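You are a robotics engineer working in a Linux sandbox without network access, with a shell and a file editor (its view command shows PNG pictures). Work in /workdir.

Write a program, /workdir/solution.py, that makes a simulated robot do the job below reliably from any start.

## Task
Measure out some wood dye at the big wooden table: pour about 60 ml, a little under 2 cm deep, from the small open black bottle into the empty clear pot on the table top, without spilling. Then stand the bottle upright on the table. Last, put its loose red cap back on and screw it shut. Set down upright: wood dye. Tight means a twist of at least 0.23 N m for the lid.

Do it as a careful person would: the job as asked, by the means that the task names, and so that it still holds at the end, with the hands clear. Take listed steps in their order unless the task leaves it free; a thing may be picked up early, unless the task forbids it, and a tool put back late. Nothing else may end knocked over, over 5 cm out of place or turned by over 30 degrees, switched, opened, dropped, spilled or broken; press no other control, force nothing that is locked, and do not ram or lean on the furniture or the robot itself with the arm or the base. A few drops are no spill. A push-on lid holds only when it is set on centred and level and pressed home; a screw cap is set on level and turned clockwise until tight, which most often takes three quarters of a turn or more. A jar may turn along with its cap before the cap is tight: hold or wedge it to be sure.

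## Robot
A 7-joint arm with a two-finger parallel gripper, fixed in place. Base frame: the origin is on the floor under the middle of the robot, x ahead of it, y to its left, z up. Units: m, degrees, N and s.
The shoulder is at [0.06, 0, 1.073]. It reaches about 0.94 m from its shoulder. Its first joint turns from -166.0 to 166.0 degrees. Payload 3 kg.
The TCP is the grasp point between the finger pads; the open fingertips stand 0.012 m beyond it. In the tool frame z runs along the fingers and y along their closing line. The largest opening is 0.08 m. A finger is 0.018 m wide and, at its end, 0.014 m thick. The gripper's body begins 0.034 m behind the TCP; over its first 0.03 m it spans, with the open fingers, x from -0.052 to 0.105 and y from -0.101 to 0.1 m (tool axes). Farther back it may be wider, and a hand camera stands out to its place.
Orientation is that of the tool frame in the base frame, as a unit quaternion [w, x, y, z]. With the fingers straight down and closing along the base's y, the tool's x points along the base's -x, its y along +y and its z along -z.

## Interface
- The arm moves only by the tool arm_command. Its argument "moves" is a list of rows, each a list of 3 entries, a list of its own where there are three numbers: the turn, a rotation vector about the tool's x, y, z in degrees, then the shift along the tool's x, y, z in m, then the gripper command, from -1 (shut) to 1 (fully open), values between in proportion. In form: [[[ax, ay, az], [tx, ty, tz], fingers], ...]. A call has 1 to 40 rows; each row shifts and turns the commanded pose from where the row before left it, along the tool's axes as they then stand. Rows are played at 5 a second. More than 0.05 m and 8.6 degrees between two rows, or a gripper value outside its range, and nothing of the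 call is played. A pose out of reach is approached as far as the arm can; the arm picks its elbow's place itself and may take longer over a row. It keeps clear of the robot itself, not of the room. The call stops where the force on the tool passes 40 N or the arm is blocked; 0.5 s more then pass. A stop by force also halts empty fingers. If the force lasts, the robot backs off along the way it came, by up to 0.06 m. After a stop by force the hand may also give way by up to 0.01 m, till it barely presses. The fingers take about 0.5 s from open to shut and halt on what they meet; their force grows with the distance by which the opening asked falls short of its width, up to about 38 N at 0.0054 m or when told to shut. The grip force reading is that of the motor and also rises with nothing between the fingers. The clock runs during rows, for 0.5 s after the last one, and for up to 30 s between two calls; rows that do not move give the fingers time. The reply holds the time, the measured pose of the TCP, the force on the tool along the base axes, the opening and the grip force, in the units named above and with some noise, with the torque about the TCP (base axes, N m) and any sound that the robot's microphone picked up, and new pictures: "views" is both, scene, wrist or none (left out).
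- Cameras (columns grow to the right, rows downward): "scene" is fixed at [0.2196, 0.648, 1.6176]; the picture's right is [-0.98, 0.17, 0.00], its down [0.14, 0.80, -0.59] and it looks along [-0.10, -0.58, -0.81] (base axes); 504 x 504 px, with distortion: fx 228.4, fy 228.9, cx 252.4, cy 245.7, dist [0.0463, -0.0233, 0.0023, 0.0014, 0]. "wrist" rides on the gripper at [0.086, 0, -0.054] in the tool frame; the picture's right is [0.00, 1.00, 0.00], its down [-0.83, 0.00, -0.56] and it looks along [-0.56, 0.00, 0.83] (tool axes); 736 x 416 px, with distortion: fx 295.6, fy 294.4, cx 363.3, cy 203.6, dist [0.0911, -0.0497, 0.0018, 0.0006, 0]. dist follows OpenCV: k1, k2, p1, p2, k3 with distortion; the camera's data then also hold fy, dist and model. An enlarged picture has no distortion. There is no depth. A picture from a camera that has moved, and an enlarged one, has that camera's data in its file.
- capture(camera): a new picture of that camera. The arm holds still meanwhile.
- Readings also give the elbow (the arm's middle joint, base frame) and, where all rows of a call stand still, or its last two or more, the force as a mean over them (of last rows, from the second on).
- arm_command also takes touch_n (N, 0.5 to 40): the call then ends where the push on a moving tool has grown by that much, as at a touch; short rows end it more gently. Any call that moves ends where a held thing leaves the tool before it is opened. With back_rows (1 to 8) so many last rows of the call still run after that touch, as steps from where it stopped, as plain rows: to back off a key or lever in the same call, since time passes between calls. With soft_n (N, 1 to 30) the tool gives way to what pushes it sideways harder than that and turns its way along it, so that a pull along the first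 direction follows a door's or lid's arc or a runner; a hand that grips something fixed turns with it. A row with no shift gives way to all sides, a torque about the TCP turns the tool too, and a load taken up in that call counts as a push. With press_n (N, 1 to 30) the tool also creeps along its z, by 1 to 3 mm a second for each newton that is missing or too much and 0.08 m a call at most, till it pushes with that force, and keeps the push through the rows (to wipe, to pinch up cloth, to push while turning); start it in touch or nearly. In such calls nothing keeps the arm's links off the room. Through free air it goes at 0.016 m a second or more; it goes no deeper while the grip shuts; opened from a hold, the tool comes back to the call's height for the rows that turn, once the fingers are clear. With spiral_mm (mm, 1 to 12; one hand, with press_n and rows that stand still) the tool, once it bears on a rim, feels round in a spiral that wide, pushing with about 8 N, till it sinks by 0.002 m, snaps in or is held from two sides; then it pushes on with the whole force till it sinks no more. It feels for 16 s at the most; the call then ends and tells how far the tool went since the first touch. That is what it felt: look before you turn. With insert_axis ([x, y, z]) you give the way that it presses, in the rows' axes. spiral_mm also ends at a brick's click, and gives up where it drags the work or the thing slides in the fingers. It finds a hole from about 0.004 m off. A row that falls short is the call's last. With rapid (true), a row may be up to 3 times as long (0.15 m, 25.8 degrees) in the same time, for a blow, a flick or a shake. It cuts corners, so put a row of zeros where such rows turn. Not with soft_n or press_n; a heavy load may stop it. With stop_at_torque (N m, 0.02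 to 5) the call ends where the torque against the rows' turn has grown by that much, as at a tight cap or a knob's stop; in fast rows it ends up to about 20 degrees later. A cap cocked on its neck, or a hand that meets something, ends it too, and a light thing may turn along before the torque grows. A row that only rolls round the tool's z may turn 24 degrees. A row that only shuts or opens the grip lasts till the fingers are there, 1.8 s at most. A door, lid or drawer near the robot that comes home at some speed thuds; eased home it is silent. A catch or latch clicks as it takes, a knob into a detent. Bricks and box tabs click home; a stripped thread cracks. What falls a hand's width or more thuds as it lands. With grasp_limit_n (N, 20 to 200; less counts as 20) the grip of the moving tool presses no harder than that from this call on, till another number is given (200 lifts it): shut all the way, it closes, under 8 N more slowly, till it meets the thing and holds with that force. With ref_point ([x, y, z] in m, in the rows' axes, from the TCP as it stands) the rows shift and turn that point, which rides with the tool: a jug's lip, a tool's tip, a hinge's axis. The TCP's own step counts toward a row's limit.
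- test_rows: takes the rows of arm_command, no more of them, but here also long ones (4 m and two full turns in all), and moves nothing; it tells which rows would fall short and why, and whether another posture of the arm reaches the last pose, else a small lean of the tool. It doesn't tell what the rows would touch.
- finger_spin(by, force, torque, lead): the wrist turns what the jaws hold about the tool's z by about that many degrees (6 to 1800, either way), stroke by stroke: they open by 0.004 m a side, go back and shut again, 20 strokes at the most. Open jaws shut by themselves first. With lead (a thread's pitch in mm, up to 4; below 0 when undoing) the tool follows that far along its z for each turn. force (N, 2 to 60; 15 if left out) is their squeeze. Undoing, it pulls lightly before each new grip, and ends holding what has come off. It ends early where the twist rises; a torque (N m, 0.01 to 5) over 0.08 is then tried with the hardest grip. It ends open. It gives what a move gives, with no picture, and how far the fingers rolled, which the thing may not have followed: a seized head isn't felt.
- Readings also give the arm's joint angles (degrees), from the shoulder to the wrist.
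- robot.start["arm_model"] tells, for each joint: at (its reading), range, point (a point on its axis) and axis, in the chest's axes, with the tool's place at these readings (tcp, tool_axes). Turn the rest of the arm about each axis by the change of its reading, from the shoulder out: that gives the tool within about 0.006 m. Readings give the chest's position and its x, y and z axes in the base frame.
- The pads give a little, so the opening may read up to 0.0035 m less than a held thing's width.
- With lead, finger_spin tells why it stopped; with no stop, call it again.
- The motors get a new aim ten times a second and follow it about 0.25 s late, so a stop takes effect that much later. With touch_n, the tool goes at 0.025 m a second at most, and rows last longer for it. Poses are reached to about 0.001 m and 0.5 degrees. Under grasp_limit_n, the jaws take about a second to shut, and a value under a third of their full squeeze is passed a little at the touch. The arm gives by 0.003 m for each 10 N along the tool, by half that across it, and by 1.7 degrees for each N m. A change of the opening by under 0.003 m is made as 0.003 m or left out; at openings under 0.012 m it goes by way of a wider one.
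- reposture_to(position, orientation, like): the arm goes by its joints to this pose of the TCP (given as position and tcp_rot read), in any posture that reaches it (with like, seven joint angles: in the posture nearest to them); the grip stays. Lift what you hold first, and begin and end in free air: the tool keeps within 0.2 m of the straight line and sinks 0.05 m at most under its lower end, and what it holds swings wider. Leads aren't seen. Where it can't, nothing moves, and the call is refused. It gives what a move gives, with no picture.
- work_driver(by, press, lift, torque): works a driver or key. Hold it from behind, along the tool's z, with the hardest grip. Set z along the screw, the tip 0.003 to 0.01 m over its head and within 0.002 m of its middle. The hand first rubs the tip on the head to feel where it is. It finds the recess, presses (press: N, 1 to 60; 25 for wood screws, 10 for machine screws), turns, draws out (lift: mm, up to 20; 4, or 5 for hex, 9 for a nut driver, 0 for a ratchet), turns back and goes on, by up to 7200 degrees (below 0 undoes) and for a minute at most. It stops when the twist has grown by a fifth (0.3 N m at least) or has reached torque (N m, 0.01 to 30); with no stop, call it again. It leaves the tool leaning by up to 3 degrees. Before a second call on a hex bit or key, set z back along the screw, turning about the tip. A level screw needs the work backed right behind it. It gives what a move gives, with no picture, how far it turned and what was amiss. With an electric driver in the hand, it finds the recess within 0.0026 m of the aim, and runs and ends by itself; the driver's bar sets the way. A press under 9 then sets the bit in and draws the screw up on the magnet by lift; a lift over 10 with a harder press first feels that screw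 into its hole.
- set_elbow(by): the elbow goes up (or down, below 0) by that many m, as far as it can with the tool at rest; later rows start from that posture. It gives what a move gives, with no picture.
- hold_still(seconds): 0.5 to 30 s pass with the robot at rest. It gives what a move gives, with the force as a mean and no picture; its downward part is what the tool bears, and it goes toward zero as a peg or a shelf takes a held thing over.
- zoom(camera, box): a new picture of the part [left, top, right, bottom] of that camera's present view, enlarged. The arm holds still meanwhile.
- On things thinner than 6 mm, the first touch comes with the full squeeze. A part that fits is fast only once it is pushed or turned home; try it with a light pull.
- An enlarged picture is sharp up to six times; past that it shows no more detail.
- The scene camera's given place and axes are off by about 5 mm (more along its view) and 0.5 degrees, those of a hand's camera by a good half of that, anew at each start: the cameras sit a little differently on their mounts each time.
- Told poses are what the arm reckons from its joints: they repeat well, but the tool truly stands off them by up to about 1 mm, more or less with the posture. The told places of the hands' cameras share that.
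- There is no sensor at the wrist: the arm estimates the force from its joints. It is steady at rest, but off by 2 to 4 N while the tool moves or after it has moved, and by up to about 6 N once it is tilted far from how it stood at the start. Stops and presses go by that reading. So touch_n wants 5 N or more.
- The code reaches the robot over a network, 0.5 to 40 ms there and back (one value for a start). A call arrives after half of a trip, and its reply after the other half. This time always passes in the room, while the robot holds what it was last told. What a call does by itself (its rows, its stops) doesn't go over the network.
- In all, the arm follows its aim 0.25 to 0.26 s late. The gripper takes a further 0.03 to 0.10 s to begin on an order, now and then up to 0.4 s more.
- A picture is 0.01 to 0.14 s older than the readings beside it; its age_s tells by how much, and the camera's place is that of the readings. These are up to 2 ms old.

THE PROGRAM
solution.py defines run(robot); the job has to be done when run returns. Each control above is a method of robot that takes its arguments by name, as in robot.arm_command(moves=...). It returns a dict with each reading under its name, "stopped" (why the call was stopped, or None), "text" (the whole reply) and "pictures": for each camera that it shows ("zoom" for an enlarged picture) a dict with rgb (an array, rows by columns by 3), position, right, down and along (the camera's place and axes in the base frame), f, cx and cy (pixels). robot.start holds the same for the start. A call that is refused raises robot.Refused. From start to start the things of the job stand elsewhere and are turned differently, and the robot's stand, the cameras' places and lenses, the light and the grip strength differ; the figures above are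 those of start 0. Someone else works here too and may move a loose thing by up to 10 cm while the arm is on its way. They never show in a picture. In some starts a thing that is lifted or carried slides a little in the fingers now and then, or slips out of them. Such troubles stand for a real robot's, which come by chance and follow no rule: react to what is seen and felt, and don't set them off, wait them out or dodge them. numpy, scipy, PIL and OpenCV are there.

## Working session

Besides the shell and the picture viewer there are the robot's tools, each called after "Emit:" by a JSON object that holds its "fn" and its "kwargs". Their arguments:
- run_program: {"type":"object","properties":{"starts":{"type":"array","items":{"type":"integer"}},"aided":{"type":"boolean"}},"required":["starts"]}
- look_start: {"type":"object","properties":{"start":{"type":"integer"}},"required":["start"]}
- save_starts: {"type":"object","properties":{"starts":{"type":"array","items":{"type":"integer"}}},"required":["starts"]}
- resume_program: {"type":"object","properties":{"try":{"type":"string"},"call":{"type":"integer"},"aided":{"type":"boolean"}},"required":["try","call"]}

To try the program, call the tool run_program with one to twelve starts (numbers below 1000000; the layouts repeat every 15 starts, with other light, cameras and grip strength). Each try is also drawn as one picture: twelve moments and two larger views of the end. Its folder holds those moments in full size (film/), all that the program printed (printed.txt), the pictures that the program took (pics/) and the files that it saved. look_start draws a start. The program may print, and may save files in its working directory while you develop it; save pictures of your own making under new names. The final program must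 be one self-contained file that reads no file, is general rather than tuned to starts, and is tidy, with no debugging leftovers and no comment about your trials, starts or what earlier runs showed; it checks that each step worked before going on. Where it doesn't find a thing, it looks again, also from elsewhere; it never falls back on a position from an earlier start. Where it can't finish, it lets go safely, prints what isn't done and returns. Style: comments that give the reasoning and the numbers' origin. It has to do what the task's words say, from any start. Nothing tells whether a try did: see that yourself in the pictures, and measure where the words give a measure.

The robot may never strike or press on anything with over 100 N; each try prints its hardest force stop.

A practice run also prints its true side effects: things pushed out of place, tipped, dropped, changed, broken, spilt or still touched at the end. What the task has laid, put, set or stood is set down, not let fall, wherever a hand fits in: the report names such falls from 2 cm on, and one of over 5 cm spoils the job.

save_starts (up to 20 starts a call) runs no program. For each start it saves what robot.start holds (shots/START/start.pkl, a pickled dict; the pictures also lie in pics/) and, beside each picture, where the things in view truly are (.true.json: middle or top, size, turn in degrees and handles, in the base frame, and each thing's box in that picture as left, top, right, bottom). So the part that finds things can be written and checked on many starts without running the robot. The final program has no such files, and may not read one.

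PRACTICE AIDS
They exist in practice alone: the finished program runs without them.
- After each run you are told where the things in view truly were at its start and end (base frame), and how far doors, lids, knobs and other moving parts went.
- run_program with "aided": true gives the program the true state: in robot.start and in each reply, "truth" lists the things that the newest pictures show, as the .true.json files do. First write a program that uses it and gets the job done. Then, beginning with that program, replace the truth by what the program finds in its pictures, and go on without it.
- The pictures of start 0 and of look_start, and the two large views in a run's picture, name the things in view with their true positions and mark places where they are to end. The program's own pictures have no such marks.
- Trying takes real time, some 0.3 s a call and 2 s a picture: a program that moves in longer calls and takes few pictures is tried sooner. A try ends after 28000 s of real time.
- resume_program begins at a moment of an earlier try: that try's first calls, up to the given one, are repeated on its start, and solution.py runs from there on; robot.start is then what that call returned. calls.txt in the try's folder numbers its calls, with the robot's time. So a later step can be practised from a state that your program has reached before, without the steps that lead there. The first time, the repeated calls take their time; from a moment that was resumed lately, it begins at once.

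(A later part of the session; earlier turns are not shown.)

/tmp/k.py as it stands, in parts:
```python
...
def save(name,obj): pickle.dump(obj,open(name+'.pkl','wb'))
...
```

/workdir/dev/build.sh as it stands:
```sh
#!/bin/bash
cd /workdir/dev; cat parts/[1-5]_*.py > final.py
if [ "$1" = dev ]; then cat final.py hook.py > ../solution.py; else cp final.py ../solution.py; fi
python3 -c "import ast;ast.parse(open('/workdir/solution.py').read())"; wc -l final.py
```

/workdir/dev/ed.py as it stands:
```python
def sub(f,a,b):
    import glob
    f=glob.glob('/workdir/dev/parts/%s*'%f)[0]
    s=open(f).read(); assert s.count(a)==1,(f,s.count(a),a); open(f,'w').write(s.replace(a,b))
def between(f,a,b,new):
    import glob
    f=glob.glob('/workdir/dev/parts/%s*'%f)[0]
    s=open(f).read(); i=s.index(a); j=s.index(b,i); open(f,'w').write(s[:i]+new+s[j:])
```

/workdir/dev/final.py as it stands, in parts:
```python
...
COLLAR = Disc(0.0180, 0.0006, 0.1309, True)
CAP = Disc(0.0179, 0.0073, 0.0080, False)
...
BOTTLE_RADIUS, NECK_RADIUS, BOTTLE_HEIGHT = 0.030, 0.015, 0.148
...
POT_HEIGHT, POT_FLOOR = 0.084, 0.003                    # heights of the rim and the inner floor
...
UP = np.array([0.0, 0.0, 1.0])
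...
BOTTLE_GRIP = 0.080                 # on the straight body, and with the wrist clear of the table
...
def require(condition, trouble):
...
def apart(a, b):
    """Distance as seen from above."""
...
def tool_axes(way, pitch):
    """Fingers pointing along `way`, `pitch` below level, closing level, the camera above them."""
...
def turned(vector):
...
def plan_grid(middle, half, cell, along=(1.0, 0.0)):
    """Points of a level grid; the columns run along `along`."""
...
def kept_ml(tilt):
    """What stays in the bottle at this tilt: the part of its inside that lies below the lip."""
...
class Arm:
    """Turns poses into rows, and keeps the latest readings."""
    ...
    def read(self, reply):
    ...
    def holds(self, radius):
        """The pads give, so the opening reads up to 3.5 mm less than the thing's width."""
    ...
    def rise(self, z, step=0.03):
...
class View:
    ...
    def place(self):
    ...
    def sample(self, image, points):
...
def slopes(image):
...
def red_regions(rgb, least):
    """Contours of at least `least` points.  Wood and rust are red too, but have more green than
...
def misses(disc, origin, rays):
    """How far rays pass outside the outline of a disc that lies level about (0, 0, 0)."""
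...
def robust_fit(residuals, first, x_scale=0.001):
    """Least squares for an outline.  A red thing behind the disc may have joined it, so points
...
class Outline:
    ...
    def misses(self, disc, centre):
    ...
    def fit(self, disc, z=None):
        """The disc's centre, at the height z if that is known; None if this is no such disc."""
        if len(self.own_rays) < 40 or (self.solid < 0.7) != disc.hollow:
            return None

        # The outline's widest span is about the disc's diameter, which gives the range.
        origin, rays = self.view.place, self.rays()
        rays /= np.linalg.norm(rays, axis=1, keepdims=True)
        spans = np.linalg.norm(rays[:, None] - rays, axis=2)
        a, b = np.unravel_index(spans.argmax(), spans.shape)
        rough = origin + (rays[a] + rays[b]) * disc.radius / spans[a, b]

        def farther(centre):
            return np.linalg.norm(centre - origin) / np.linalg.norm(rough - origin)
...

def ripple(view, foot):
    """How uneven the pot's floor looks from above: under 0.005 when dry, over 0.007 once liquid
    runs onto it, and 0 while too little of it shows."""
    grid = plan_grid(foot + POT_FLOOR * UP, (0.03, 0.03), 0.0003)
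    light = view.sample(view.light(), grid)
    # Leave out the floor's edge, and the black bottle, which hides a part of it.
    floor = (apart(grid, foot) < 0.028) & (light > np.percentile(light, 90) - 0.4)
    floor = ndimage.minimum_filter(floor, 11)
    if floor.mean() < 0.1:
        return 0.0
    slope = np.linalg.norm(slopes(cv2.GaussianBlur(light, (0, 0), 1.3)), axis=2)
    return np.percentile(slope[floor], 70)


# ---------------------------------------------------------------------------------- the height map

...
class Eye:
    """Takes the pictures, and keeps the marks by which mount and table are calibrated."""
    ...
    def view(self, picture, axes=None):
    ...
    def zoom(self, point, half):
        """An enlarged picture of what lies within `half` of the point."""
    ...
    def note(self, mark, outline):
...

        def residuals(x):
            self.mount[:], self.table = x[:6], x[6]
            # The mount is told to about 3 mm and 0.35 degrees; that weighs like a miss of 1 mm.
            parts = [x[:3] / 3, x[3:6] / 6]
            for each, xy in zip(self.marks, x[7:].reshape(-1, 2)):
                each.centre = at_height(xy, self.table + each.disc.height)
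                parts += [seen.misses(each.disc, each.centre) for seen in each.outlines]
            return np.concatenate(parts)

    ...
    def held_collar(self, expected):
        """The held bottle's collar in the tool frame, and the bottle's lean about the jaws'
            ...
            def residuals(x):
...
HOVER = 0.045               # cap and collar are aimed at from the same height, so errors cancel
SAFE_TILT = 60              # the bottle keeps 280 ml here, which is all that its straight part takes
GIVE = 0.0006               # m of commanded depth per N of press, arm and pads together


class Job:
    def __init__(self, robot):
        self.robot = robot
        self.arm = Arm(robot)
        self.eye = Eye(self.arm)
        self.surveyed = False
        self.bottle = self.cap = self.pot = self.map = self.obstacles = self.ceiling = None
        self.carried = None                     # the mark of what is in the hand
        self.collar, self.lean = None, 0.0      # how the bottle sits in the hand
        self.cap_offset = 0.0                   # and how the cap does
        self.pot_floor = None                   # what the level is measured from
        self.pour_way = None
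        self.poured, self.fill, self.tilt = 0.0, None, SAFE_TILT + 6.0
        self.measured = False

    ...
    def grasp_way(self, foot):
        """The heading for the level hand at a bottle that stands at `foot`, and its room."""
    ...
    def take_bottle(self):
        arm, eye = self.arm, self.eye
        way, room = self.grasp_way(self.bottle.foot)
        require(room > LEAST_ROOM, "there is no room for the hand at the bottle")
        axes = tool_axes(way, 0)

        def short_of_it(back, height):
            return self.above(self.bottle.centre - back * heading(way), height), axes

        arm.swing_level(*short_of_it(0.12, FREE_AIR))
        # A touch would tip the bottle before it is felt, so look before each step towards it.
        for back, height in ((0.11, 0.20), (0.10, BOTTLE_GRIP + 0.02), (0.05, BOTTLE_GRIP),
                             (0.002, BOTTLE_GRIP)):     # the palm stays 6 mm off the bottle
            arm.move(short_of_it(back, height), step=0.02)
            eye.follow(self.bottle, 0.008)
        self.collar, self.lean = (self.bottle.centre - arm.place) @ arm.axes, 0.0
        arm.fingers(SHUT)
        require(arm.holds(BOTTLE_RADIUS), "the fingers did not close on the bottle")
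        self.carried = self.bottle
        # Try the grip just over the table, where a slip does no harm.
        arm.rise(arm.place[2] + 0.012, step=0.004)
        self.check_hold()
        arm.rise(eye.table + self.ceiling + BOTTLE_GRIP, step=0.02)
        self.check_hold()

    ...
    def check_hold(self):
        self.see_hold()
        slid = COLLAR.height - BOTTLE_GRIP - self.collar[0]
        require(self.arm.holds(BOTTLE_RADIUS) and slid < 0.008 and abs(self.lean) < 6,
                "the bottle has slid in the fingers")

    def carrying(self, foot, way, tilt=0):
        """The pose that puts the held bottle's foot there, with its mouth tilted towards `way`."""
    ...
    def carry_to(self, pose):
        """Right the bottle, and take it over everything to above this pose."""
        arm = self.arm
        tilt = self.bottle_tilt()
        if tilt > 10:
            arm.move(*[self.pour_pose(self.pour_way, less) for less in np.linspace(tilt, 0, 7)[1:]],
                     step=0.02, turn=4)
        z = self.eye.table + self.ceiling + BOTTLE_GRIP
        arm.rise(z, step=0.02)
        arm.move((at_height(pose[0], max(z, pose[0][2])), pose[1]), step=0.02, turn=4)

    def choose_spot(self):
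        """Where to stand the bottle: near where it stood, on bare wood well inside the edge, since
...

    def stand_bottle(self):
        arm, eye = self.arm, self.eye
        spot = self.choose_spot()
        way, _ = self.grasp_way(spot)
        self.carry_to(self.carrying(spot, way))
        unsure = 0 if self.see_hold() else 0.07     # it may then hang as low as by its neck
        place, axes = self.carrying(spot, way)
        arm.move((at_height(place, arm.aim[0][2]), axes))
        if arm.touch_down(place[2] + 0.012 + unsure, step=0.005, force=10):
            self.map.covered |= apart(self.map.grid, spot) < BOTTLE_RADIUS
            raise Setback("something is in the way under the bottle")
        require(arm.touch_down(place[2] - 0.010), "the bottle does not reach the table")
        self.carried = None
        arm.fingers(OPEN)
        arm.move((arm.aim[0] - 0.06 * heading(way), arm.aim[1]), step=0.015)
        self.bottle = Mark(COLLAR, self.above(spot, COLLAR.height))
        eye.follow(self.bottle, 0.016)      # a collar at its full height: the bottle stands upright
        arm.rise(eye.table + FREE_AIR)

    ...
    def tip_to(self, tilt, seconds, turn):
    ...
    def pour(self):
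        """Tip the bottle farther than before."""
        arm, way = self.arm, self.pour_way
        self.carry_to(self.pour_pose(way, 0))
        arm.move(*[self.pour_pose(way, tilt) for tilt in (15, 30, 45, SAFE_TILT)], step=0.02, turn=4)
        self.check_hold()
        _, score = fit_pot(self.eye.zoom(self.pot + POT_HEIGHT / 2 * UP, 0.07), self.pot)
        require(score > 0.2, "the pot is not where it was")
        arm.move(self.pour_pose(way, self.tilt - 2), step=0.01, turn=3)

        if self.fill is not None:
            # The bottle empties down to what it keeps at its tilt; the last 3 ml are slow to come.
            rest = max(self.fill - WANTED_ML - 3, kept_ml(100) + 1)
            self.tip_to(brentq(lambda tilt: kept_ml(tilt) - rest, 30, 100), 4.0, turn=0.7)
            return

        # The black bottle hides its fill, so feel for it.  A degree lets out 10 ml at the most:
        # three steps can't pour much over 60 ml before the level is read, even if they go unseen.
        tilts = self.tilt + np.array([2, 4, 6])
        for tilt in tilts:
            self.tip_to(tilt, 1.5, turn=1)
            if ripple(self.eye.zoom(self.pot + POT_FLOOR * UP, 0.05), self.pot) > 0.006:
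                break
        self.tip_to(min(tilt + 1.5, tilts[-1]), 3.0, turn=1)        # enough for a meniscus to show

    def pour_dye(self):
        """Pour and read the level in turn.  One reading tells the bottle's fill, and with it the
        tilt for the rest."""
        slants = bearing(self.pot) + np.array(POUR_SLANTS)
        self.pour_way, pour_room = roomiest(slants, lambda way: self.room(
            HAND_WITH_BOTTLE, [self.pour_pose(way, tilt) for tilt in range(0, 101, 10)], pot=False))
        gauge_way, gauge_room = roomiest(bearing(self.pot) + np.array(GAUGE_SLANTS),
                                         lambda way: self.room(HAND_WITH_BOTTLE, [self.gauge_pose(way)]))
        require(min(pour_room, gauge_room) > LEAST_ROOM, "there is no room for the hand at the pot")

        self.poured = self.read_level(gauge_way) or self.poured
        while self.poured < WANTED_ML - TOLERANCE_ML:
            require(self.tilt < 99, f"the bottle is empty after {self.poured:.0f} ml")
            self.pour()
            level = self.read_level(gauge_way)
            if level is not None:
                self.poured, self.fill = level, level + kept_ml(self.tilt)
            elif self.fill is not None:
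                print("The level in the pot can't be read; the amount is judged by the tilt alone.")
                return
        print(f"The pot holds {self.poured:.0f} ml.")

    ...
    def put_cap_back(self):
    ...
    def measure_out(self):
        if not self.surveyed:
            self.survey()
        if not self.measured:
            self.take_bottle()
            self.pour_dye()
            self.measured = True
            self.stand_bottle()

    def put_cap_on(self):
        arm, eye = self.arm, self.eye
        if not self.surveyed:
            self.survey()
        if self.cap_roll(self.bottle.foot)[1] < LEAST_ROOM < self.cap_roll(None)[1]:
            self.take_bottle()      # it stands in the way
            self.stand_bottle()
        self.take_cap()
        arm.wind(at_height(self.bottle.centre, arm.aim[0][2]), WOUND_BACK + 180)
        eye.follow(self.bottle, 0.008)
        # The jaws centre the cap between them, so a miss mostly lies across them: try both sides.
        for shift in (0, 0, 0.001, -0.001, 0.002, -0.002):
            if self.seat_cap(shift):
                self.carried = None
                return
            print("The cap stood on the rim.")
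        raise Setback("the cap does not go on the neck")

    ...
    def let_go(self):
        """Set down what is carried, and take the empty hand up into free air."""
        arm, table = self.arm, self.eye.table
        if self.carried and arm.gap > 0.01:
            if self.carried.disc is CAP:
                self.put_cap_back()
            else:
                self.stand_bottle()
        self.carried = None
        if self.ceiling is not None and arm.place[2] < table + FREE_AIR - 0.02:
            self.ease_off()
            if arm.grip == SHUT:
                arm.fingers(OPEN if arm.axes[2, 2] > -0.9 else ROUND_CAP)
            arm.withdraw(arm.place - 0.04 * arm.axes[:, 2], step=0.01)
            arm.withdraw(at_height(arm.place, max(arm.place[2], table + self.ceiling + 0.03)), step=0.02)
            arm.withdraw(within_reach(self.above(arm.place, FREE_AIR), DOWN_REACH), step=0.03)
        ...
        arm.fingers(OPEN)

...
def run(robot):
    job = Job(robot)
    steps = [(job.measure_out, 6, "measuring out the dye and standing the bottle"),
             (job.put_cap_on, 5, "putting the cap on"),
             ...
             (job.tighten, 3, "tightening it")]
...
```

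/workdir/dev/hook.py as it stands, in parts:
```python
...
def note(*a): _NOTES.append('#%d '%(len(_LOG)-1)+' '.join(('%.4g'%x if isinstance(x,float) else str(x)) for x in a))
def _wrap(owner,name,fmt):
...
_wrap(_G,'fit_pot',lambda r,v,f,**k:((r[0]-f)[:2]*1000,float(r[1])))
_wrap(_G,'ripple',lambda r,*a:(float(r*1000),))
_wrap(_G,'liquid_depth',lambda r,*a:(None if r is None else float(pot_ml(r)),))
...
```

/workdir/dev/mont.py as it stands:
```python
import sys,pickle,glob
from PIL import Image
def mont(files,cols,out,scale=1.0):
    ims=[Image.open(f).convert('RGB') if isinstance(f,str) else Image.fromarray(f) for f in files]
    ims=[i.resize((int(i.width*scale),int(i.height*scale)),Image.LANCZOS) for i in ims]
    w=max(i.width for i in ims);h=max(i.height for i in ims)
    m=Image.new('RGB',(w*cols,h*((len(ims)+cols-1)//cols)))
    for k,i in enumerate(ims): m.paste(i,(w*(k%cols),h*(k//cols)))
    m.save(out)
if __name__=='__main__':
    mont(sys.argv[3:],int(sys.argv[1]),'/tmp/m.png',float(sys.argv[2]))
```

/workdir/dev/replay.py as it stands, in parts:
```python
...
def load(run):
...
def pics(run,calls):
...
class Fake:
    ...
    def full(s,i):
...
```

View /tmp/m.png

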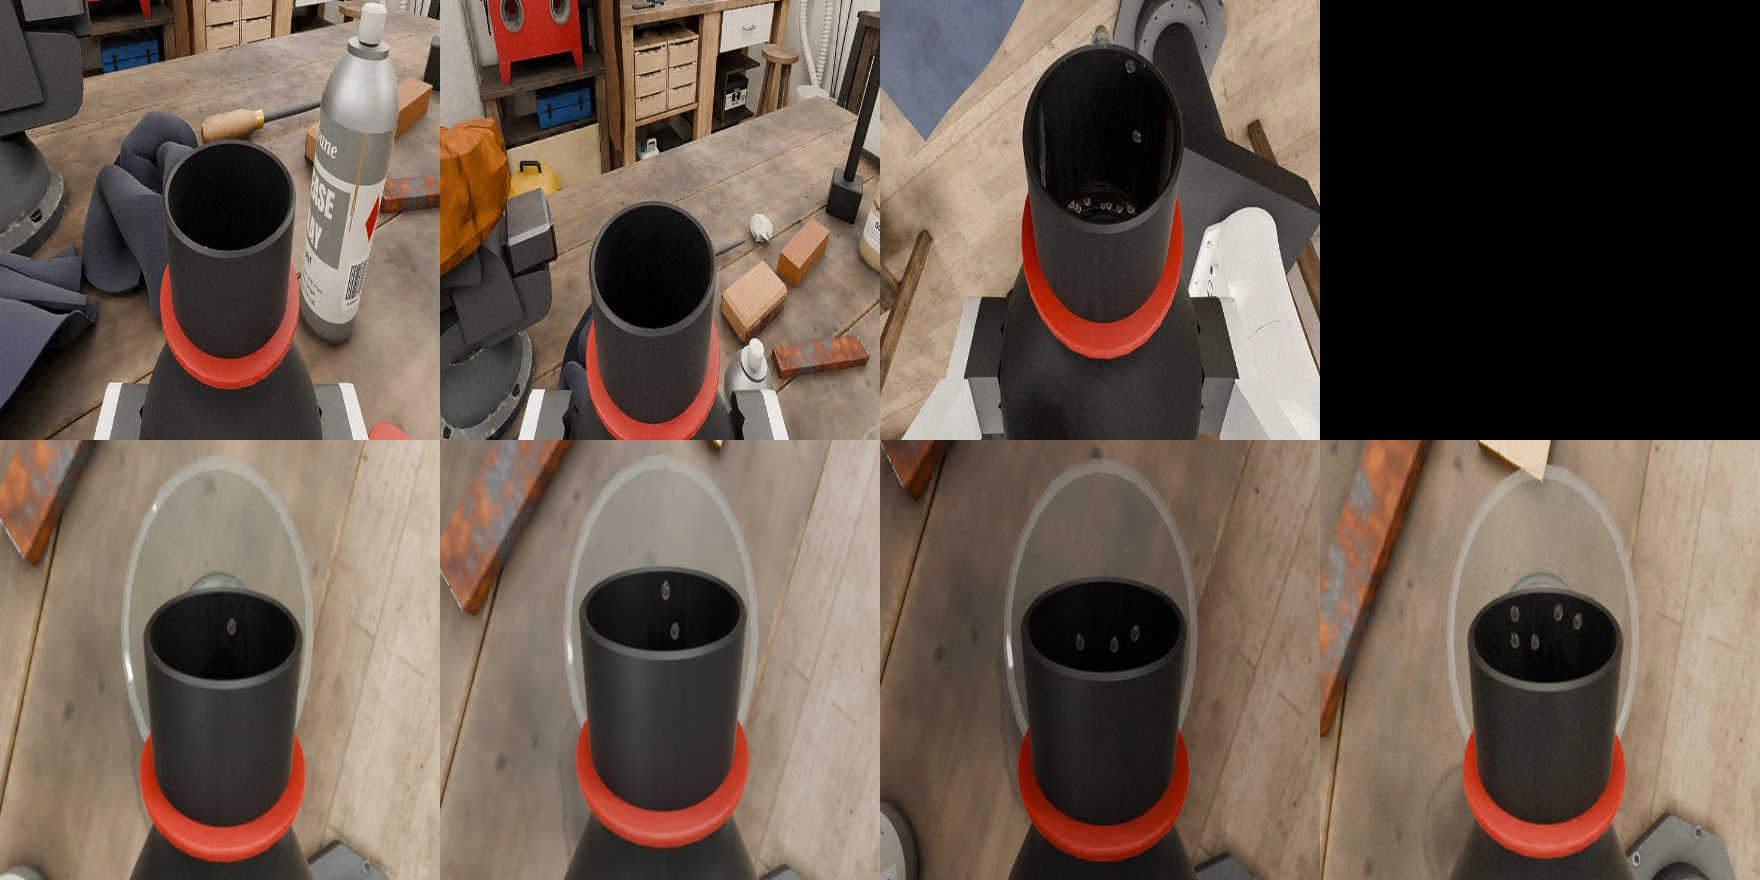

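```bash
cd /workdir/dev; cat > /tmp/e.py <<'E'
exec(open('/workdir/dev/ed.py').read())
between('4','''            def residuals(x):
                level''','''        return None

    def held_cap_edge''','''            def residuals(x, lean):
                level = turned([0, lean, 0]) @ tool_axes(0, 0).T
                return misses(COLLAR, (origin - x) @ level, rays @ level)

            if len(rays) < 40:
                continue
            # An ellipse fits two leans, here a right angle apart.  Place the ring before freeing its
            # lean, and take only the near one: the palm stops the bottle after some 10 degrees.
            placed = robust_fit(lambda x: residuals(x, 0), expected).x
            best = robust_fit(lambda x: residuals(x[:3], x[3]), np.append(placed, 0),
                              x_scale=[0.001, 0.001, 0.001, 0.02])
            centre, lean = best.x[:3], np.degrees(best.x[3]) - 0.5      # what an upright one reads
            fits = np.mean(np.abs(best.fun) < 0.0003) > 0.6
            if fits and abs(lean) < 20 and np.linalg.norm(centre - expected) < 0.03:
                return centre, lean
''')
between('3','def ripple','# ---------------------------------------------------------------------------------- the height','''def looks_dry(view, foot):
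    """Whether the pot's floor shows from above, and is even.  Its brightness changes by up to 0.005
    from cell to cell when it is dry, and by 0.007 or more once liquid runs onto it."""
    grid = plan_grid(foot + POT_FLOOR * UP, (0.03, 0.03), 0.0003)
    light = view.sample(view.light(), grid)
    # Leave out the floor's edge, and the black bottle, which hides a part of it.
    floor = (apart(grid, foot) < 0.028) & (light > np.percentile(light, 90) - 0.4)
    floor = ndimage.minimum_filter(floor, 11)
    slope = np.linalg.norm(slopes(cv2.GaussianBlur(light, (0, 0), 1.3)), axis=2)
    return floor.mean() > 0.1 and np.percentile(slope[floor], 70) < 0.006


''')
between('5','''        # The black bottle hides its fill''','''    def pour_dye''','''        # The black bottle hides its fill, so feel for it.  A degree lets out 10 ml at the most, so
        # there are still under 60 ml in the pot if the first step that pours goes unseen.
        while self.tilt < EMPTY_TILT:
            self.tip_to(self.tilt + 2, 1.5, turn=1)
            if not looks_dry(self.eye.zoom(self.pot + POT_FLOOR * UP, 0.05), self.pot):
                break
        self.tip_to(self.tilt + 1.5, 3.0, turn=1)       # deep enough for a meniscus to show

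''')
sub('5','''SAFE_TILT = 60              # the bottle keeps 280 ml here, which is all that its straight part takes
''','''SAFE_TILT = 60              # the bottle keeps 280 ml here, which is all that its straight part takes
FIRST_TILT = 71             # from here on the camera sees the pot's floor past the neck
EMPTY_TILT = 99             # little but the shoulder's hollow is left to pour from
''')
sub('5','0.0, None, SAFE_TILT + 6.0','0.0, None, FIRST_TILT')
sub('5','require(self.tilt < 99,','require(self.tilt < EMPTY_TILT,')
sub('5','''kept_ml(100) + 1)
            self.tip_to(brentq(lambda tilt: kept_ml(tilt) - rest, 30, 100), 4.0, turn=0.7)''','''kept_ml(EMPTY_TILT + 1))
            self.tip_to(brentq(lambda tilt: kept_ml(tilt) - rest, 30, 110), 4.0, turn=0.7)''')
sub('5','''        # Try the grip just over the table, where a slip does no harm.
        arm.rise(arm.place[2] + 0.012, step=0.004)
        self.check_hold()
''','''        arm.rise(arm.place[2] + 0.012, step=0.004)
        self.check_hold()       # it has come along
''')
sub('5','''        slid = COLLAR.height - BOTTLE_GRIP - self.collar[0]
        require(self.arm.holds(BOTTLE_RADIUS) and slid < 0.008 and''','''        slid = COLLAR.height - BOTTLE_GRIP - self.collar[0]     # past 0.01 the pads reach the shoulder
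        require(self.arm.holds(BOTTLE_RADIUS) and slid < 0.010 and''')
sub('5','''        if tilt > 10:
''','''        if tilt > 30:       # only pouring tips it so far
''')
sub('5','''    def stand_bottle(self):
        arm, eye = self.arm, self.eye
        spot = self.choose_spot()
        way, _ = self.grasp_way(spot)
        self.carry_to(self.carrying(spot, way))
''','''    def stand_bottle(self, spot):
        arm, eye = self.arm, self.eye
        way, _ = self.grasp_way(spot)
        if apart(arm.place, spot) > 0.015:
            self.carry_to(self.carrying(spot, way))
''')
sub('5','''            self.measured = True
            self.stand_bottle()''','''            self.measured = True
            self.stand_bottle(self.choose_spot())''')
sub('5','''# it stands in the way
            self.stand_bottle()''','''# it stands in the way
            self.stand_bottle(self.choose_spot())''')
sub('5','''            if self.carried.disc is CAP:
                self.put_cap_back()
            else:
                self.stand_bottle()
''','''            if self.carried.disc is CAP:
                self.put_cap_back()
            elif apart(arm.place, self.bottle.foot) < 0.015:
                self.stand_bottle(self.bottle.foot)
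            else:
                self.stand_bottle(self.choose_spot())
''')
sub('5','(job.measure_out, 6,','(job.measure_out, 10,')
E
python3 /tmp/e.py
python3 - <<'E'
import re
s=open('/workdir/dev/hook.py').read()
s=s.replace("_wrap(_G,'ripple',lambda r,*a:(float(r*1000),))",'''def _ripple(view,foot):
    grid = plan_grid(foot + POT_FLOOR * UP, (0.03, 0.03), 0.0003)
    light = view.sample(view.light(), grid)
    floor = ndimage.minimum_filter((apart(grid, foot) < 0.028) & (light > np.percentile(light, 90) - 0.4), 11)
    slope = np.linalg.norm(slopes(cv2.GaussianBlur(light, (0, 0), 1.3)), axis=2)
    note('ripple',float(1000*np.percentile(slope[floor],70)) if floor.mean()>0.1 else 0)
_wrap(_G,'looks_dry',lambda r,*a:_ripple(*a))''')
open('/workdir/dev/hook.py','w').write(s)
E
cat > collar_check.py <<'E'
exec(open('/workdir/dev/replay.py').read())
import re
print([(t,round(kept_ml(t))) for t in range(60,112,3)])
for run in sys.argv[1:]:
    d,L=load(run); N=open(d+'/notes.txt').read().splitlines()
    r=Fake(run); arm=Arm(r); eye=Eye(arm); exp=None; out=[]; worst=0
    for n in N:
        i=int(n.split()[0][1:]); k=n.split()[1]
        if k=='follow' and 'SETBACK' not in n:
            eye.mount[:]=np.array([float(x) for x in re.findall(r'\[([^\]]*)\]',n)[-1].split()])/1000; exp=np.array([0.0509,0,0.002])
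        if k=='held_collar':
            arm.read(L[i-1][2]); v=eye.view(r.full(i)['pictures']['zoom']); eye.zoom=lambda *a:v
            s=eye.held_collar(exp)
            m=re.search(r'\[([^\]]*)\] (\S+)',n)
            if s: exp=s[0]
            if s is None or m is None or abs(s[1]-float(m.group(2)))>0.3: out.append((n,None if s is None else (s[0]*1000,round(s[1],2))))
    print(run,out)
E
python3 collar_check.py 029_start120 029_start121 026_start4 028_start117 028_start109 027_start101 028_start108 028_start102
```

```text
[(60, 279), (63, 272), (66, 262), (69, 249), (72, 231), (75, 206), (78, 177), (81, 146), (84, 115), (87, 85), (90, 57), (93, 32), (96, 13), (99, 4), (102, 1), (105, 0), (108, 0), (111, 0)]
029_start120 [('#232 held_collar [36.   1.6 -0. ] 92.4', (array([39. ,  1.6,  2.7]), np.float64(-0.25)))]
029_start121 []
026_start4 [('#60 held_collar [54.3  0.1  1.2] 7.881', (array([51.3, -0.3,  2.4]), np.float64(-0.21))), ('#64 held_collar [51.  -0.2  2.7] 0.01271', (array([51. , -0.2,  2.7]), np.float64(-0.5))), ('#141 held_collar [51.2 -0.4  2. ] -0.00431', (array([51.2, -0.4,  2. ]), np.float64(-0.43))), ('#144 held_collar [51.1 -0.2  2.4] 0.3772', (array([51.1, -0.2,  2.4]), np.float64(-0.11))), ('#155 held_collar [51.3 -0.2  2.3] 0.601', (array([51.3, -0.1,  2.4]), np.float64(0.19))), ('#184 held_collar [51.2 -0.2  2.4] 0.6396', (array([51.2, -0.1,  2.4]), np.float64(0.2))), ('#213 held_collar [51.2 -0.1  2.3] 0.6059', (array([51.2, -0.1,  2.3]), np.float64(0.11))), ('#235 held_collar [51.2 -0.1  2.3] 0.5539', (array([51.2, -0.1,  2.3]), np.float64(0.14))), ('#252 held_collar [51.2 -0.1  2.5] 0.4085', (array([51.2, -0.1,  2.6]), np.float64(-0.01)))]
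028_start117 [('#180 held_collar None', None)]
028_start109 []
027_start101 []
028_start108 []
028_start102 []
```

```bash
cd /workdir/dev; cat > /tmp/a.py <<'E'
exec(open('/workdir/dev/replay.py').read())
P=pics('028_start117',[180])+pics('028_start109',[63])+pics('027_start101',[124])+pics('027_start104',[75])
Q=[]
for p in P:
    c,m=red_regions(p,100); p=p.copy(); cv2.drawContours(p,c,-1,(0,255,0),1); Q.append(p)
Image.fromarray(np.vstack([np.hstack(Q[:2]),np.hstack(Q[2:])])).save('/tmp/m.png')
E
python3 /tmp/a.py; grep -E "held_collar|tip_to|liquid" ../runs/028_start117/notes.txt | tail -8;  grep -E "held_collar|tip_to|liquid" ../runs/027_start101/notes.txt | sed -n 12,24p
```

```text
#161 held_collar [51.6 -0.1  1.1] 0.4804
#161 tip_to 83.56 83.54
#168 liquid_depth 27.91
#173 held_collar [51.5 -0.   1.1] 0.4195
#180 held_collar None
#180 tip_to 87.12 87.01
#187 liquid_depth 65.1
#191 held_collar [51.4 -0.   1.1] 0.00886
#172 tip_to 73.87 73.68
#176 tip_to 75.87 75.83
#180 tip_to 77.87 77.84
#190 liquid_depth None
#195 held_collar [51.6  0.8  1.9] 1.033
#199 tip_to 75.84 75.69
#201 tip_to 79.84 80.02
#205 tip_to 81.34 81.39
#212 liquid_depth 29.29
#217 held_collar [51.6  0.9  1.8] 1.077
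#221 tip_to 79.39 79.1
#223 tip_to 84.65 84.53
#230 liquid_depth 59.41
```

View /tmp/m.png

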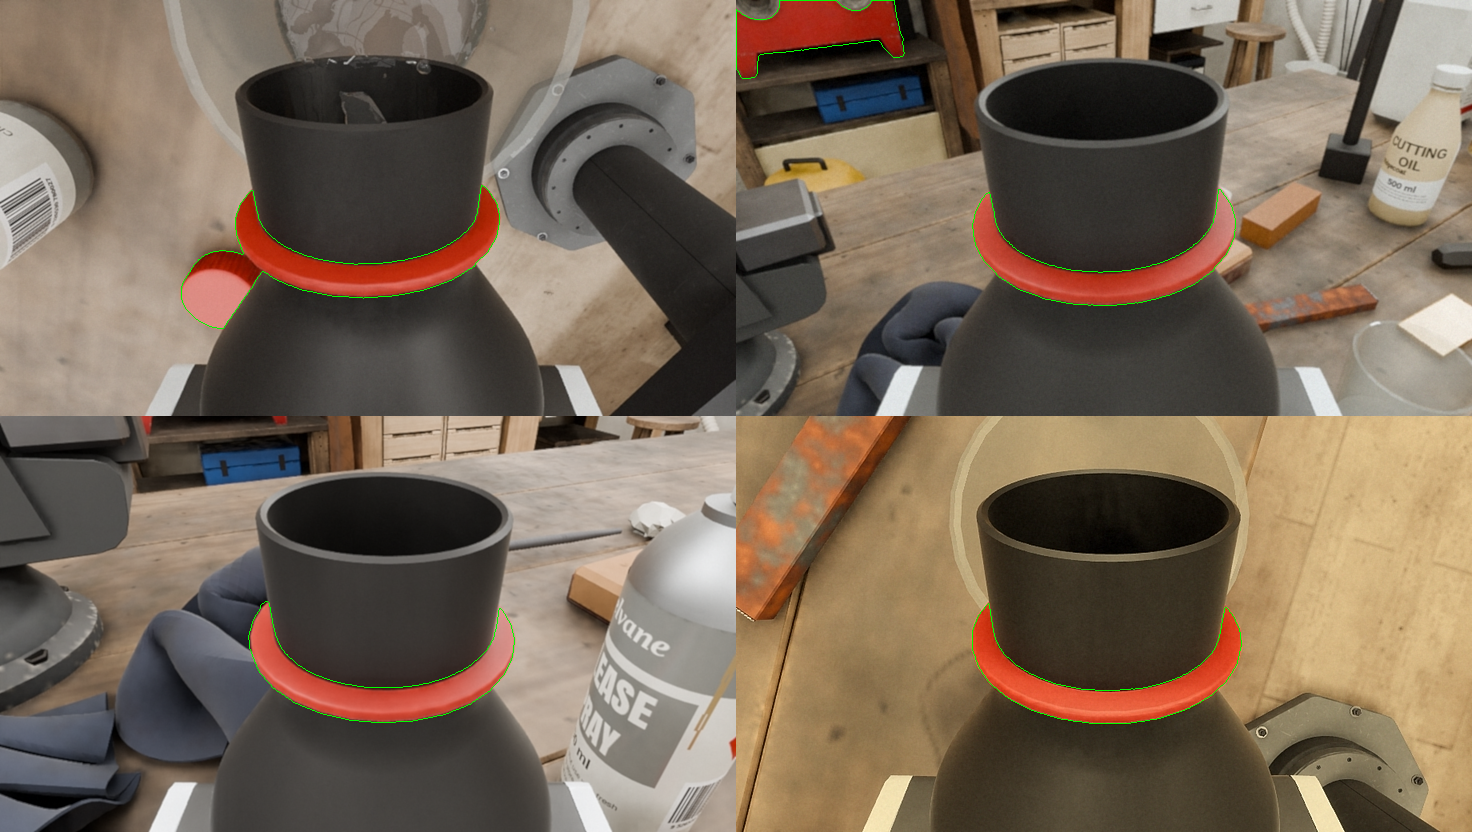

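```bash
cd /workdir/dev; ./build.sh dev
```

```text
1296 final.py
```

Emit:
{"fn": "run_program", "kwargs": {"starts": [120,121,102,108,126,127,128,129], "aided": true}}

```text
start 120: the program ran to its end; ended at 397 s after 303 calls; force stops 2, the hardest at 43 N; side effects: none; picture: runs/030_start120/film.png
truly, at the start (base frame, m): wood dye bottle middle [0.391, 0.459, 0.944], turned 32.0 degrees; odds pot middle [0.553, 0.246, 0.912], turned 152.0 degrees; main table top [0.861, 0.387, 0.87], turned -45.0 degrees; rag middle [0.249, 0.597, 0.872], its own corners [[0.2, 0.699, 0.871], [0.139, 0.611, 0.871], [0.302, 0.5, 0.871], [0.35, 0.593, 0.871]], 100% lying open
truly, at the end (base frame, m): wood dye bottle middle [0.393, 0.467, 0.944], turned -128.0 degrees; odds pot middle [0.564, 0.243, 0.912], turned 149.0 degrees; main table top [0.861, 0.387, 0.87], turned -45.0 degrees; lid middle [0.393, 0.467, 1.014], turned 64.0 degrees; release spray can middle [0.544, 0.403, 0.945], turned -165.0 degrees; work cap middle [0.49, 0.77, 1.076]; rag middle [0.38, 0.664, 0.895], its own corners [[0.411, 0.63, 0.871], [0.279, 0.61, 0.878], [0.342, 0.598, 0.924], [0.504, 0.652, 0.876]], 16% lying open; rag middle [0.562, 0.573, 0.892], its own corners [[0.623, 0.518, 0.871], [0.5, 0.48, 0.871], [0.5, 0.577, 0.878], [0.649, 0.575, 0.877]], 23% lying open; rag middle [0.249, 0.597, 0.872], its own corners [[0.2, 0.699, 0.871], [0.139, 0.611, 0.871], [0.302, 0.5, 0.871], [0.35, 0.593, 0.871]], 100% lying open; bench vice jaw middle [0.453, 0.837, 1.006], slid to 0.0 (shut -0.014, open 0.036)
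truly, parts that move: bench vice jaw slides from -14 (shut) to 36 (open) mm: 0 at the start, 0 to 0 on the way, 0 at the end; bench vice screw turns from -1260 (shut) to 3240 (open) degrees: 0 at the start, 0 to 0 on the way, 0 at the end
Setback: the bottle has slid in the fingers.
The pot holds 62 ml.
Done.

start 121: the program ran to its end; ended at 322 s after 232 calls; force stops 2, the hardest at 42 N; side effects: none; picture: runs/030_start121/film.png
truly, at the start (base frame, m): wood dye bottle middle [0.419, 0.495, 0.944], turned -177.0 degrees; odds pot middle [0.618, 0.26, 0.912], turned 33.0 degrees; main table top [0.861, 0.458, 0.87], turned -45.0 degrees
truly, at the end (base frame, m): wood dye bottle middle [0.399, 0.524, 0.944], turned 6.0 degrees; odds pot middle [0.618, 0.26, 0.912], turned 33.0 degrees; main table top [0.861, 0.458, 0.87], turned -45.0 degrees; lid middle [0.399, 0.524, 1.014], turned 46.0 degrees; release spray can middle [0.544, 0.474, 0.945], turned -165.0 degrees; work cap middle [0.489, 0.841, 1.076]; rag middle [0.562, 0.644, 0.892], its own corners [[0.623, 0.589, 0.871], [0.5, 0.551, 0.871], [0.5, 0.648, 0.878], [0.649, 0.646, 0.877]], 23% lying open; rag middle [0.38, 0.734, 0.895], its own corners [[0.411, 0.701, 0.871], [0.278, 0.681, 0.878], [0.342, 0.668, 0.924], [0.503, 0.723, 0.876]], 16% lying open; rag middle [0.249, 0.668, 0.872], its own corners [[0.199, 0.77, 0.871], [0.139, 0.681, 0.871], [0.302, 0.571, 0.871], [0.35, 0.664, 0.871]], 100% lying open
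The pot holds 60 ml.
The cap stood on the rim.
Done.

start 102: the program ran to its end; ended at 300 s after 213 calls; force stops 2, the hardest at 43 N; side effects: none; picture: runs/030_start102/film.png
truly, at the start (base frame, m): wood dye bottle middle [0.68, 0.092, 0.944], turned 169.0 degrees; odds pot middle [0.61, -0.162, 0.912], turned -113.0 degrees; main table top [0.932, -0.285, 0.87], turned -90.0 degrees; rag middle [0.649, 0.296, 0.872], its own corners [[0.685, 0.403, 0.871], [0.58, 0.384, 0.871], [0.617, 0.19, 0.871], [0.717, 0.222, 0.871]], 100% lying open; lid middle [0.63, -0.02, 0.878], turned -180.0 degrees
truly, at the end (base frame, m): wood dye bottle middle [0.677, 0.086, 0.944], turned -20.0 degrees; odds pot middle [0.61, -0.162, 0.912], turned -113.0 degrees; main table top [0.932, -0.285, 0.87], turned -90.0 degrees; lid middle [0.677, 0.086, 1.014], turned -90.0 degrees; release spray can middle [0.72, -0.05, 0.945], turned 150.0 degrees; work cap middle [0.941, 0.248, 1.076]; rag middle [0.853, 0.058, 0.892], its own corners [[0.857, -0.025, 0.871], [0.743, 0.036, 0.871], [0.811, 0.105, 0.878], [0.915, -0.002, 0.877]], 23% lying open; rag middle [0.788, 0.25, 0.895], its own corners [[0.786, 0.204, 0.871], [0.678, 0.285, 0.878], [0.715, 0.23, 0.924], [0.867, 0.155, 0.876]], 16% lying open; rag middle [0.649, 0.296, 0.872], its own corners [[0.685, 0.403, 0.871], [0.58, 0.384, 0.871], [0.617, 0.19, 0.871], [0.717, 0.222, 0.871]], 100% lying open; bench vice jaw middle [0.962, 0.321, 1.006], slid to 0.0 (shut -0.014, open 0.036)
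truly, parts that move: bench vice jaw slides from -14 (shut) to 36 (open) mm: 0 at the start, 0 to 0 on the way, 0 at the end; bench vice screw turns from -1260 (shut) to 3240 (open) degrees: 0 at the start, 0 to 0 on the way, 0 at the end
The pot holds 64 ml.
Done.

start 108: the program ran to its end; ended at 302 s after 224 calls; force stops 2, the hardest at 41 N; side effects: none; picture: runs/030_start108/film.png
truly, at the start (base frame, m): wood dye bottle middle [0.458, 0.477, 0.944], turned -177.0 degrees; odds pot middle [0.61, 0.265, 0.912], turned -18.0 degrees; main table top [0.896, 0.422, 0.87], turned -45.0 degrees
truly, at the end (base frame, m): wood dye bottle middle [0.45, 0.506, 0.944], turned 28.0 degrees; odds pot middle [0.61, 0.265, 0.912], turned -18.0 degrees; main table top [0.896, 0.422, 0.87], turned -45.0 degrees; lid middle [0.45, 0.506, 1.014], turned -4.0 degrees; release spray can middle [0.58, 0.438, 0.945], turned -165.0 degrees; work cap middle [0.525, 0.805, 1.076]; rag middle [0.597, 0.608, 0.892], its own corners [[0.659, 0.553, 0.871], [0.535, 0.515, 0.871], [0.535, 0.612, 0.878], [0.684, 0.611, 0.877]], 23% lying open; rag middle [0.416, 0.699, 0.895], its own corners [[0.447, 0.665, 0.871], [0.314, 0.646, 0.878], [0.378, 0.633, 0.924], [0.539, 0.688, 0.876]], 16% lying open; rag middle [0.285, 0.633, 0.872], its own corners [[0.235, 0.734, 0.871], [0.174, 0.646, 0.871], [0.338, 0.535, 0.871], [0.386, 0.628, 0.871]], 100% lying open
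The pot holds 60 ml.
Done.

start 126: the program ran to its end; ended at 310 s after 224 calls; force stops 2, the hardest at 40 N; side effects: none; picture: runs/030_start126/film.png
truly, at the start (base frame, m): wood dye bottle middle [0.385, 0.489, 0.944], turned -164.0 degrees; odds pot middle [0.61, 0.272, 0.912], turned -38.0 degrees; main table top [0.896, 0.422, 0.87], turned -45.0 degrees; lid middle [0.495, 0.396, 0.878], turned -135.0 degrees; release spray can middle [0.58, 0.438, 0.945], turned -165.0 degrees
truly, at the end (base frame, m): wood dye bottle middle [0.387, 0.495, 0.944], turned 71.0 degrees; odds pot middle [0.61, 0.272, 0.912], turned -38.0 degrees; main table top [0.896, 0.422, 0.87], turned -45.0 degrees; lid middle [0.387, 0.495, 1.014], turned 75.0 degrees; release spray can middle [0.58, 0.438, 0.945], turned -165.0 degrees; work cap middle [0.525, 0.805, 1.076]; rag middle [0.285, 0.633, 0.872], its own corners [[0.235, 0.734, 0.871], [0.174, 0.646, 0.871], [0.338, 0.535, 0.871], [0.386, 0.628, 0.871]], 100% lying open; rag middle [0.416, 0.699, 0.895], its own corners [[0.447, 0.665, 0.871], [0.314, 0.646, 0.878], [0.378, 0.633, 0.924], [0.539, 0.688, 0.876]], 16% lying open; rag middle [0.597, 0.608, 0.892], its own corners [[0.659, 0.553, 0.871], [0.535, 0.515, 0.871], [0.535, 0.612, 0.878], [0.684, 0.611, 0.877]], 23% lying open; bench vice jaw middle [0.489, 0.872, 1.006], slid to 0.0 (shut -0.014, open 0.036)
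truly, parts that move: bench vice jaw slides from -14 (shut) to 36 (open) mm: 0 at the start, 0 to 0 on the way, 0 at the end
The pot holds 64 ml.
The cap stood on the rim.
Done.

start 127: the program ran to its end; ended at 338 s after 243 calls; force stops 2, the hardest at 43 N; side effects: none; picture: runs/030_start127/film.png
truly, at the start (base frame, m): wood dye bottle middle [0.402, 0.431, 0.944], turned 84.0 degrees; odds pot middle [0.582, 0.228, 0.912], turned 24.0 degrees; main table top [0.861, 0.387, 0.87], turned -45.0 degrees; lid middle [0.46, 0.361, 0.878], turned -135.0 degrees; release spray can middle [0.544, 0.403, 0.945], turned -165.0 degrees
truly, at the end (base frame, m): wood dye bottle middle [0.393, 0.446, 0.944], turned -84.0 degrees; odds pot middle [0.582, 0.228, 0.912], turned 24.0 degrees; lid middle [0.393, 0.446, 1.014], turned 54.0 degrees; release spray can middle [0.544, 0.403, 0.945], turned -165.0 degrees; work cap middle [0.49, 0.77, 1.076]; rag middle [0.562, 0.573, 0.892], its own corners [[0.623, 0.518, 0.871], [0.5, 0.48, 0.871], [0.5, 0.577, 0.878], [0.649, 0.575, 0.877]], 23% lying open; rag middle [0.38, 0.664, 0.895], its own corners [[0.411, 0.63, 0.871], [0.279, 0.61, 0.878], [0.342, 0.598, 0.924], [0.504, 0.652, 0.876]], 16% lying open; rag middle [0.249, 0.597, 0.872], its own corners [[0.2, 0.699, 0.871], [0.139, 0.611, 0.871], [0.302, 0.5, 0.871], [0.35, 0.593, 0.871]], 100% lying open; bench vice jaw middle [0.453, 0.837, 1.006], slid to 0.0 (shut -0.014, open 0.036)
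truly, parts that move: bench vice jaw slides from -14 (shut) to 36 (open) mm: 0 at the start, 0 to 0 on the way, 0 at the end
The pot holds 62 ml.
The cap stood on the rim.
The cap stood on the rim.
Done.

start 128: the program ran to its end; ended at 296 s after 211 calls; force stops 2, the hardest at 42 N; side effects: none; picture: runs/030_start128/film.png
truly, at the start (base frame, m): wood dye bottle middle [0.438, 0.502, 0.944], turned -17.0 degrees; odds pot middle [0.645, 0.26, 0.912], turned 121.0 degrees; main table top [0.896, 0.422, 0.87], turned -45.0 degrees; rag middle [0.285, 0.633, 0.872], its own corners [[0.235, 0.734, 0.871], [0.174, 0.646, 0.871], [0.338, 0.535, 0.871], [0.386, 0.628, 0.871]], 100% lying open
truly, at the end (base frame, m): wood dye bottle middle [0.444, 0.507, 0.944], turned 164.0 degrees; odds pot middle [0.645, 0.26, 0.912], turned 121.0 degrees; main table top [0.896, 0.422, 0.87], turned -45.0 degrees; lid middle [0.444, 0.507, 1.014], turned 52.0 degrees; release spray can middle [0.58, 0.438, 0.945], turned -165.0 degrees; work cap middle [0.525, 0.805, 1.076]; rag middle [0.597, 0.608, 0.892], its own corners [[0.659, 0.553, 0.871], [0.535, 0.515, 0.871], [0.535, 0.612, 0.878], [0.684, 0.611, 0.877]], 23% lying open; rag middle [0.416, 0.699, 0.895], its own corners [[0.447, 0.665, 0.871], [0.314, 0.646, 0.878], [0.378, 0.633, 0.924], [0.539, 0.688, 0.876]], 16% lying open; rag middle [0.285, 0.633, 0.872], its own corners [[0.235, 0.734, 0.871], [0.174, 0.646, 0.871], [0.338, 0.535, 0.871], [0.386, 0.628, 0.871]], 100% lying open; bench vice jaw middle [0.489, 0.872, 1.006], slid to 0.0 (shut -0.014, open 0.036)
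truly, parts that move: bench vice jaw slides from -14 (shut) to 36 (open) mm: 0 at the start, 0 to 0 on the way, 0 at the end; bench vice screw turns from -1260 (shut) to 3240 (open) degrees: 0 at the start, 0 to 0 on the way, 0 at the end
The pot holds 62 ml.
Done.

start 129: the program ran to its end; ended at 309 s after 224 calls; force stops 2, the hardest at 40 N; side effects: none; picture: runs/030_start129/film.png
truly, at the start (base frame, m): wood dye bottle middle [0.38, 0.511, 0.944], turned -169.0 degrees; odds pot middle [0.542, 0.264, 0.912], turned 130.0 degrees; main table top [0.825, 0.423, 0.87], turned -45.0 degrees; rag middle [0.214, 0.633, 0.872], its own corners [[0.164, 0.734, 0.871], [0.103, 0.646, 0.871], [0.267, 0.535, 0.871], [0.315, 0.628, 0.871]], 100% lying open
truly, at the end (base frame, m): wood dye bottle middle [0.382, 0.512, 0.944], turned 64.0 degrees; odds pot middle [0.542, 0.264, 0.912], turned 130.0 degrees; main table top [0.825, 0.423, 0.87], turned -45.0 degrees; lid middle [0.382, 0.512, 1.014], turned 30.0 degrees; release spray can middle [0.509, 0.439, 0.945], turned -165.0 degrees; work cap middle [0.454, 0.805, 1.076]; rag middle [0.527, 0.609, 0.892], its own corners [[0.588, 0.553, 0.871], [0.464, 0.515, 0.871], [0.464, 0.612, 0.878], [0.613, 0.611, 0.877]], 23% lying open; rag middle [0.345, 0.699, 0.895], its own corners [[0.376, 0.665, 0.871], [0.243, 0.646, 0.878], [0.307, 0.633, 0.924], [0.468, 0.688, 0.876]], 16% lying open; rag middle [0.214, 0.633, 0.872], its own corners [[0.164, 0.734, 0.871], [0.103, 0.646, 0.871], [0.267, 0.535, 0.871], [0.315, 0.628, 0.871]], 100% lying open
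truly, parts that move: bench vice jaw slides from -14 (shut) to 36 (open) mm: 0 at the start, 0 to 0 on the way, 0 at the end
The pot holds 62 ml.
The cap stood on the rim.
Done.
```

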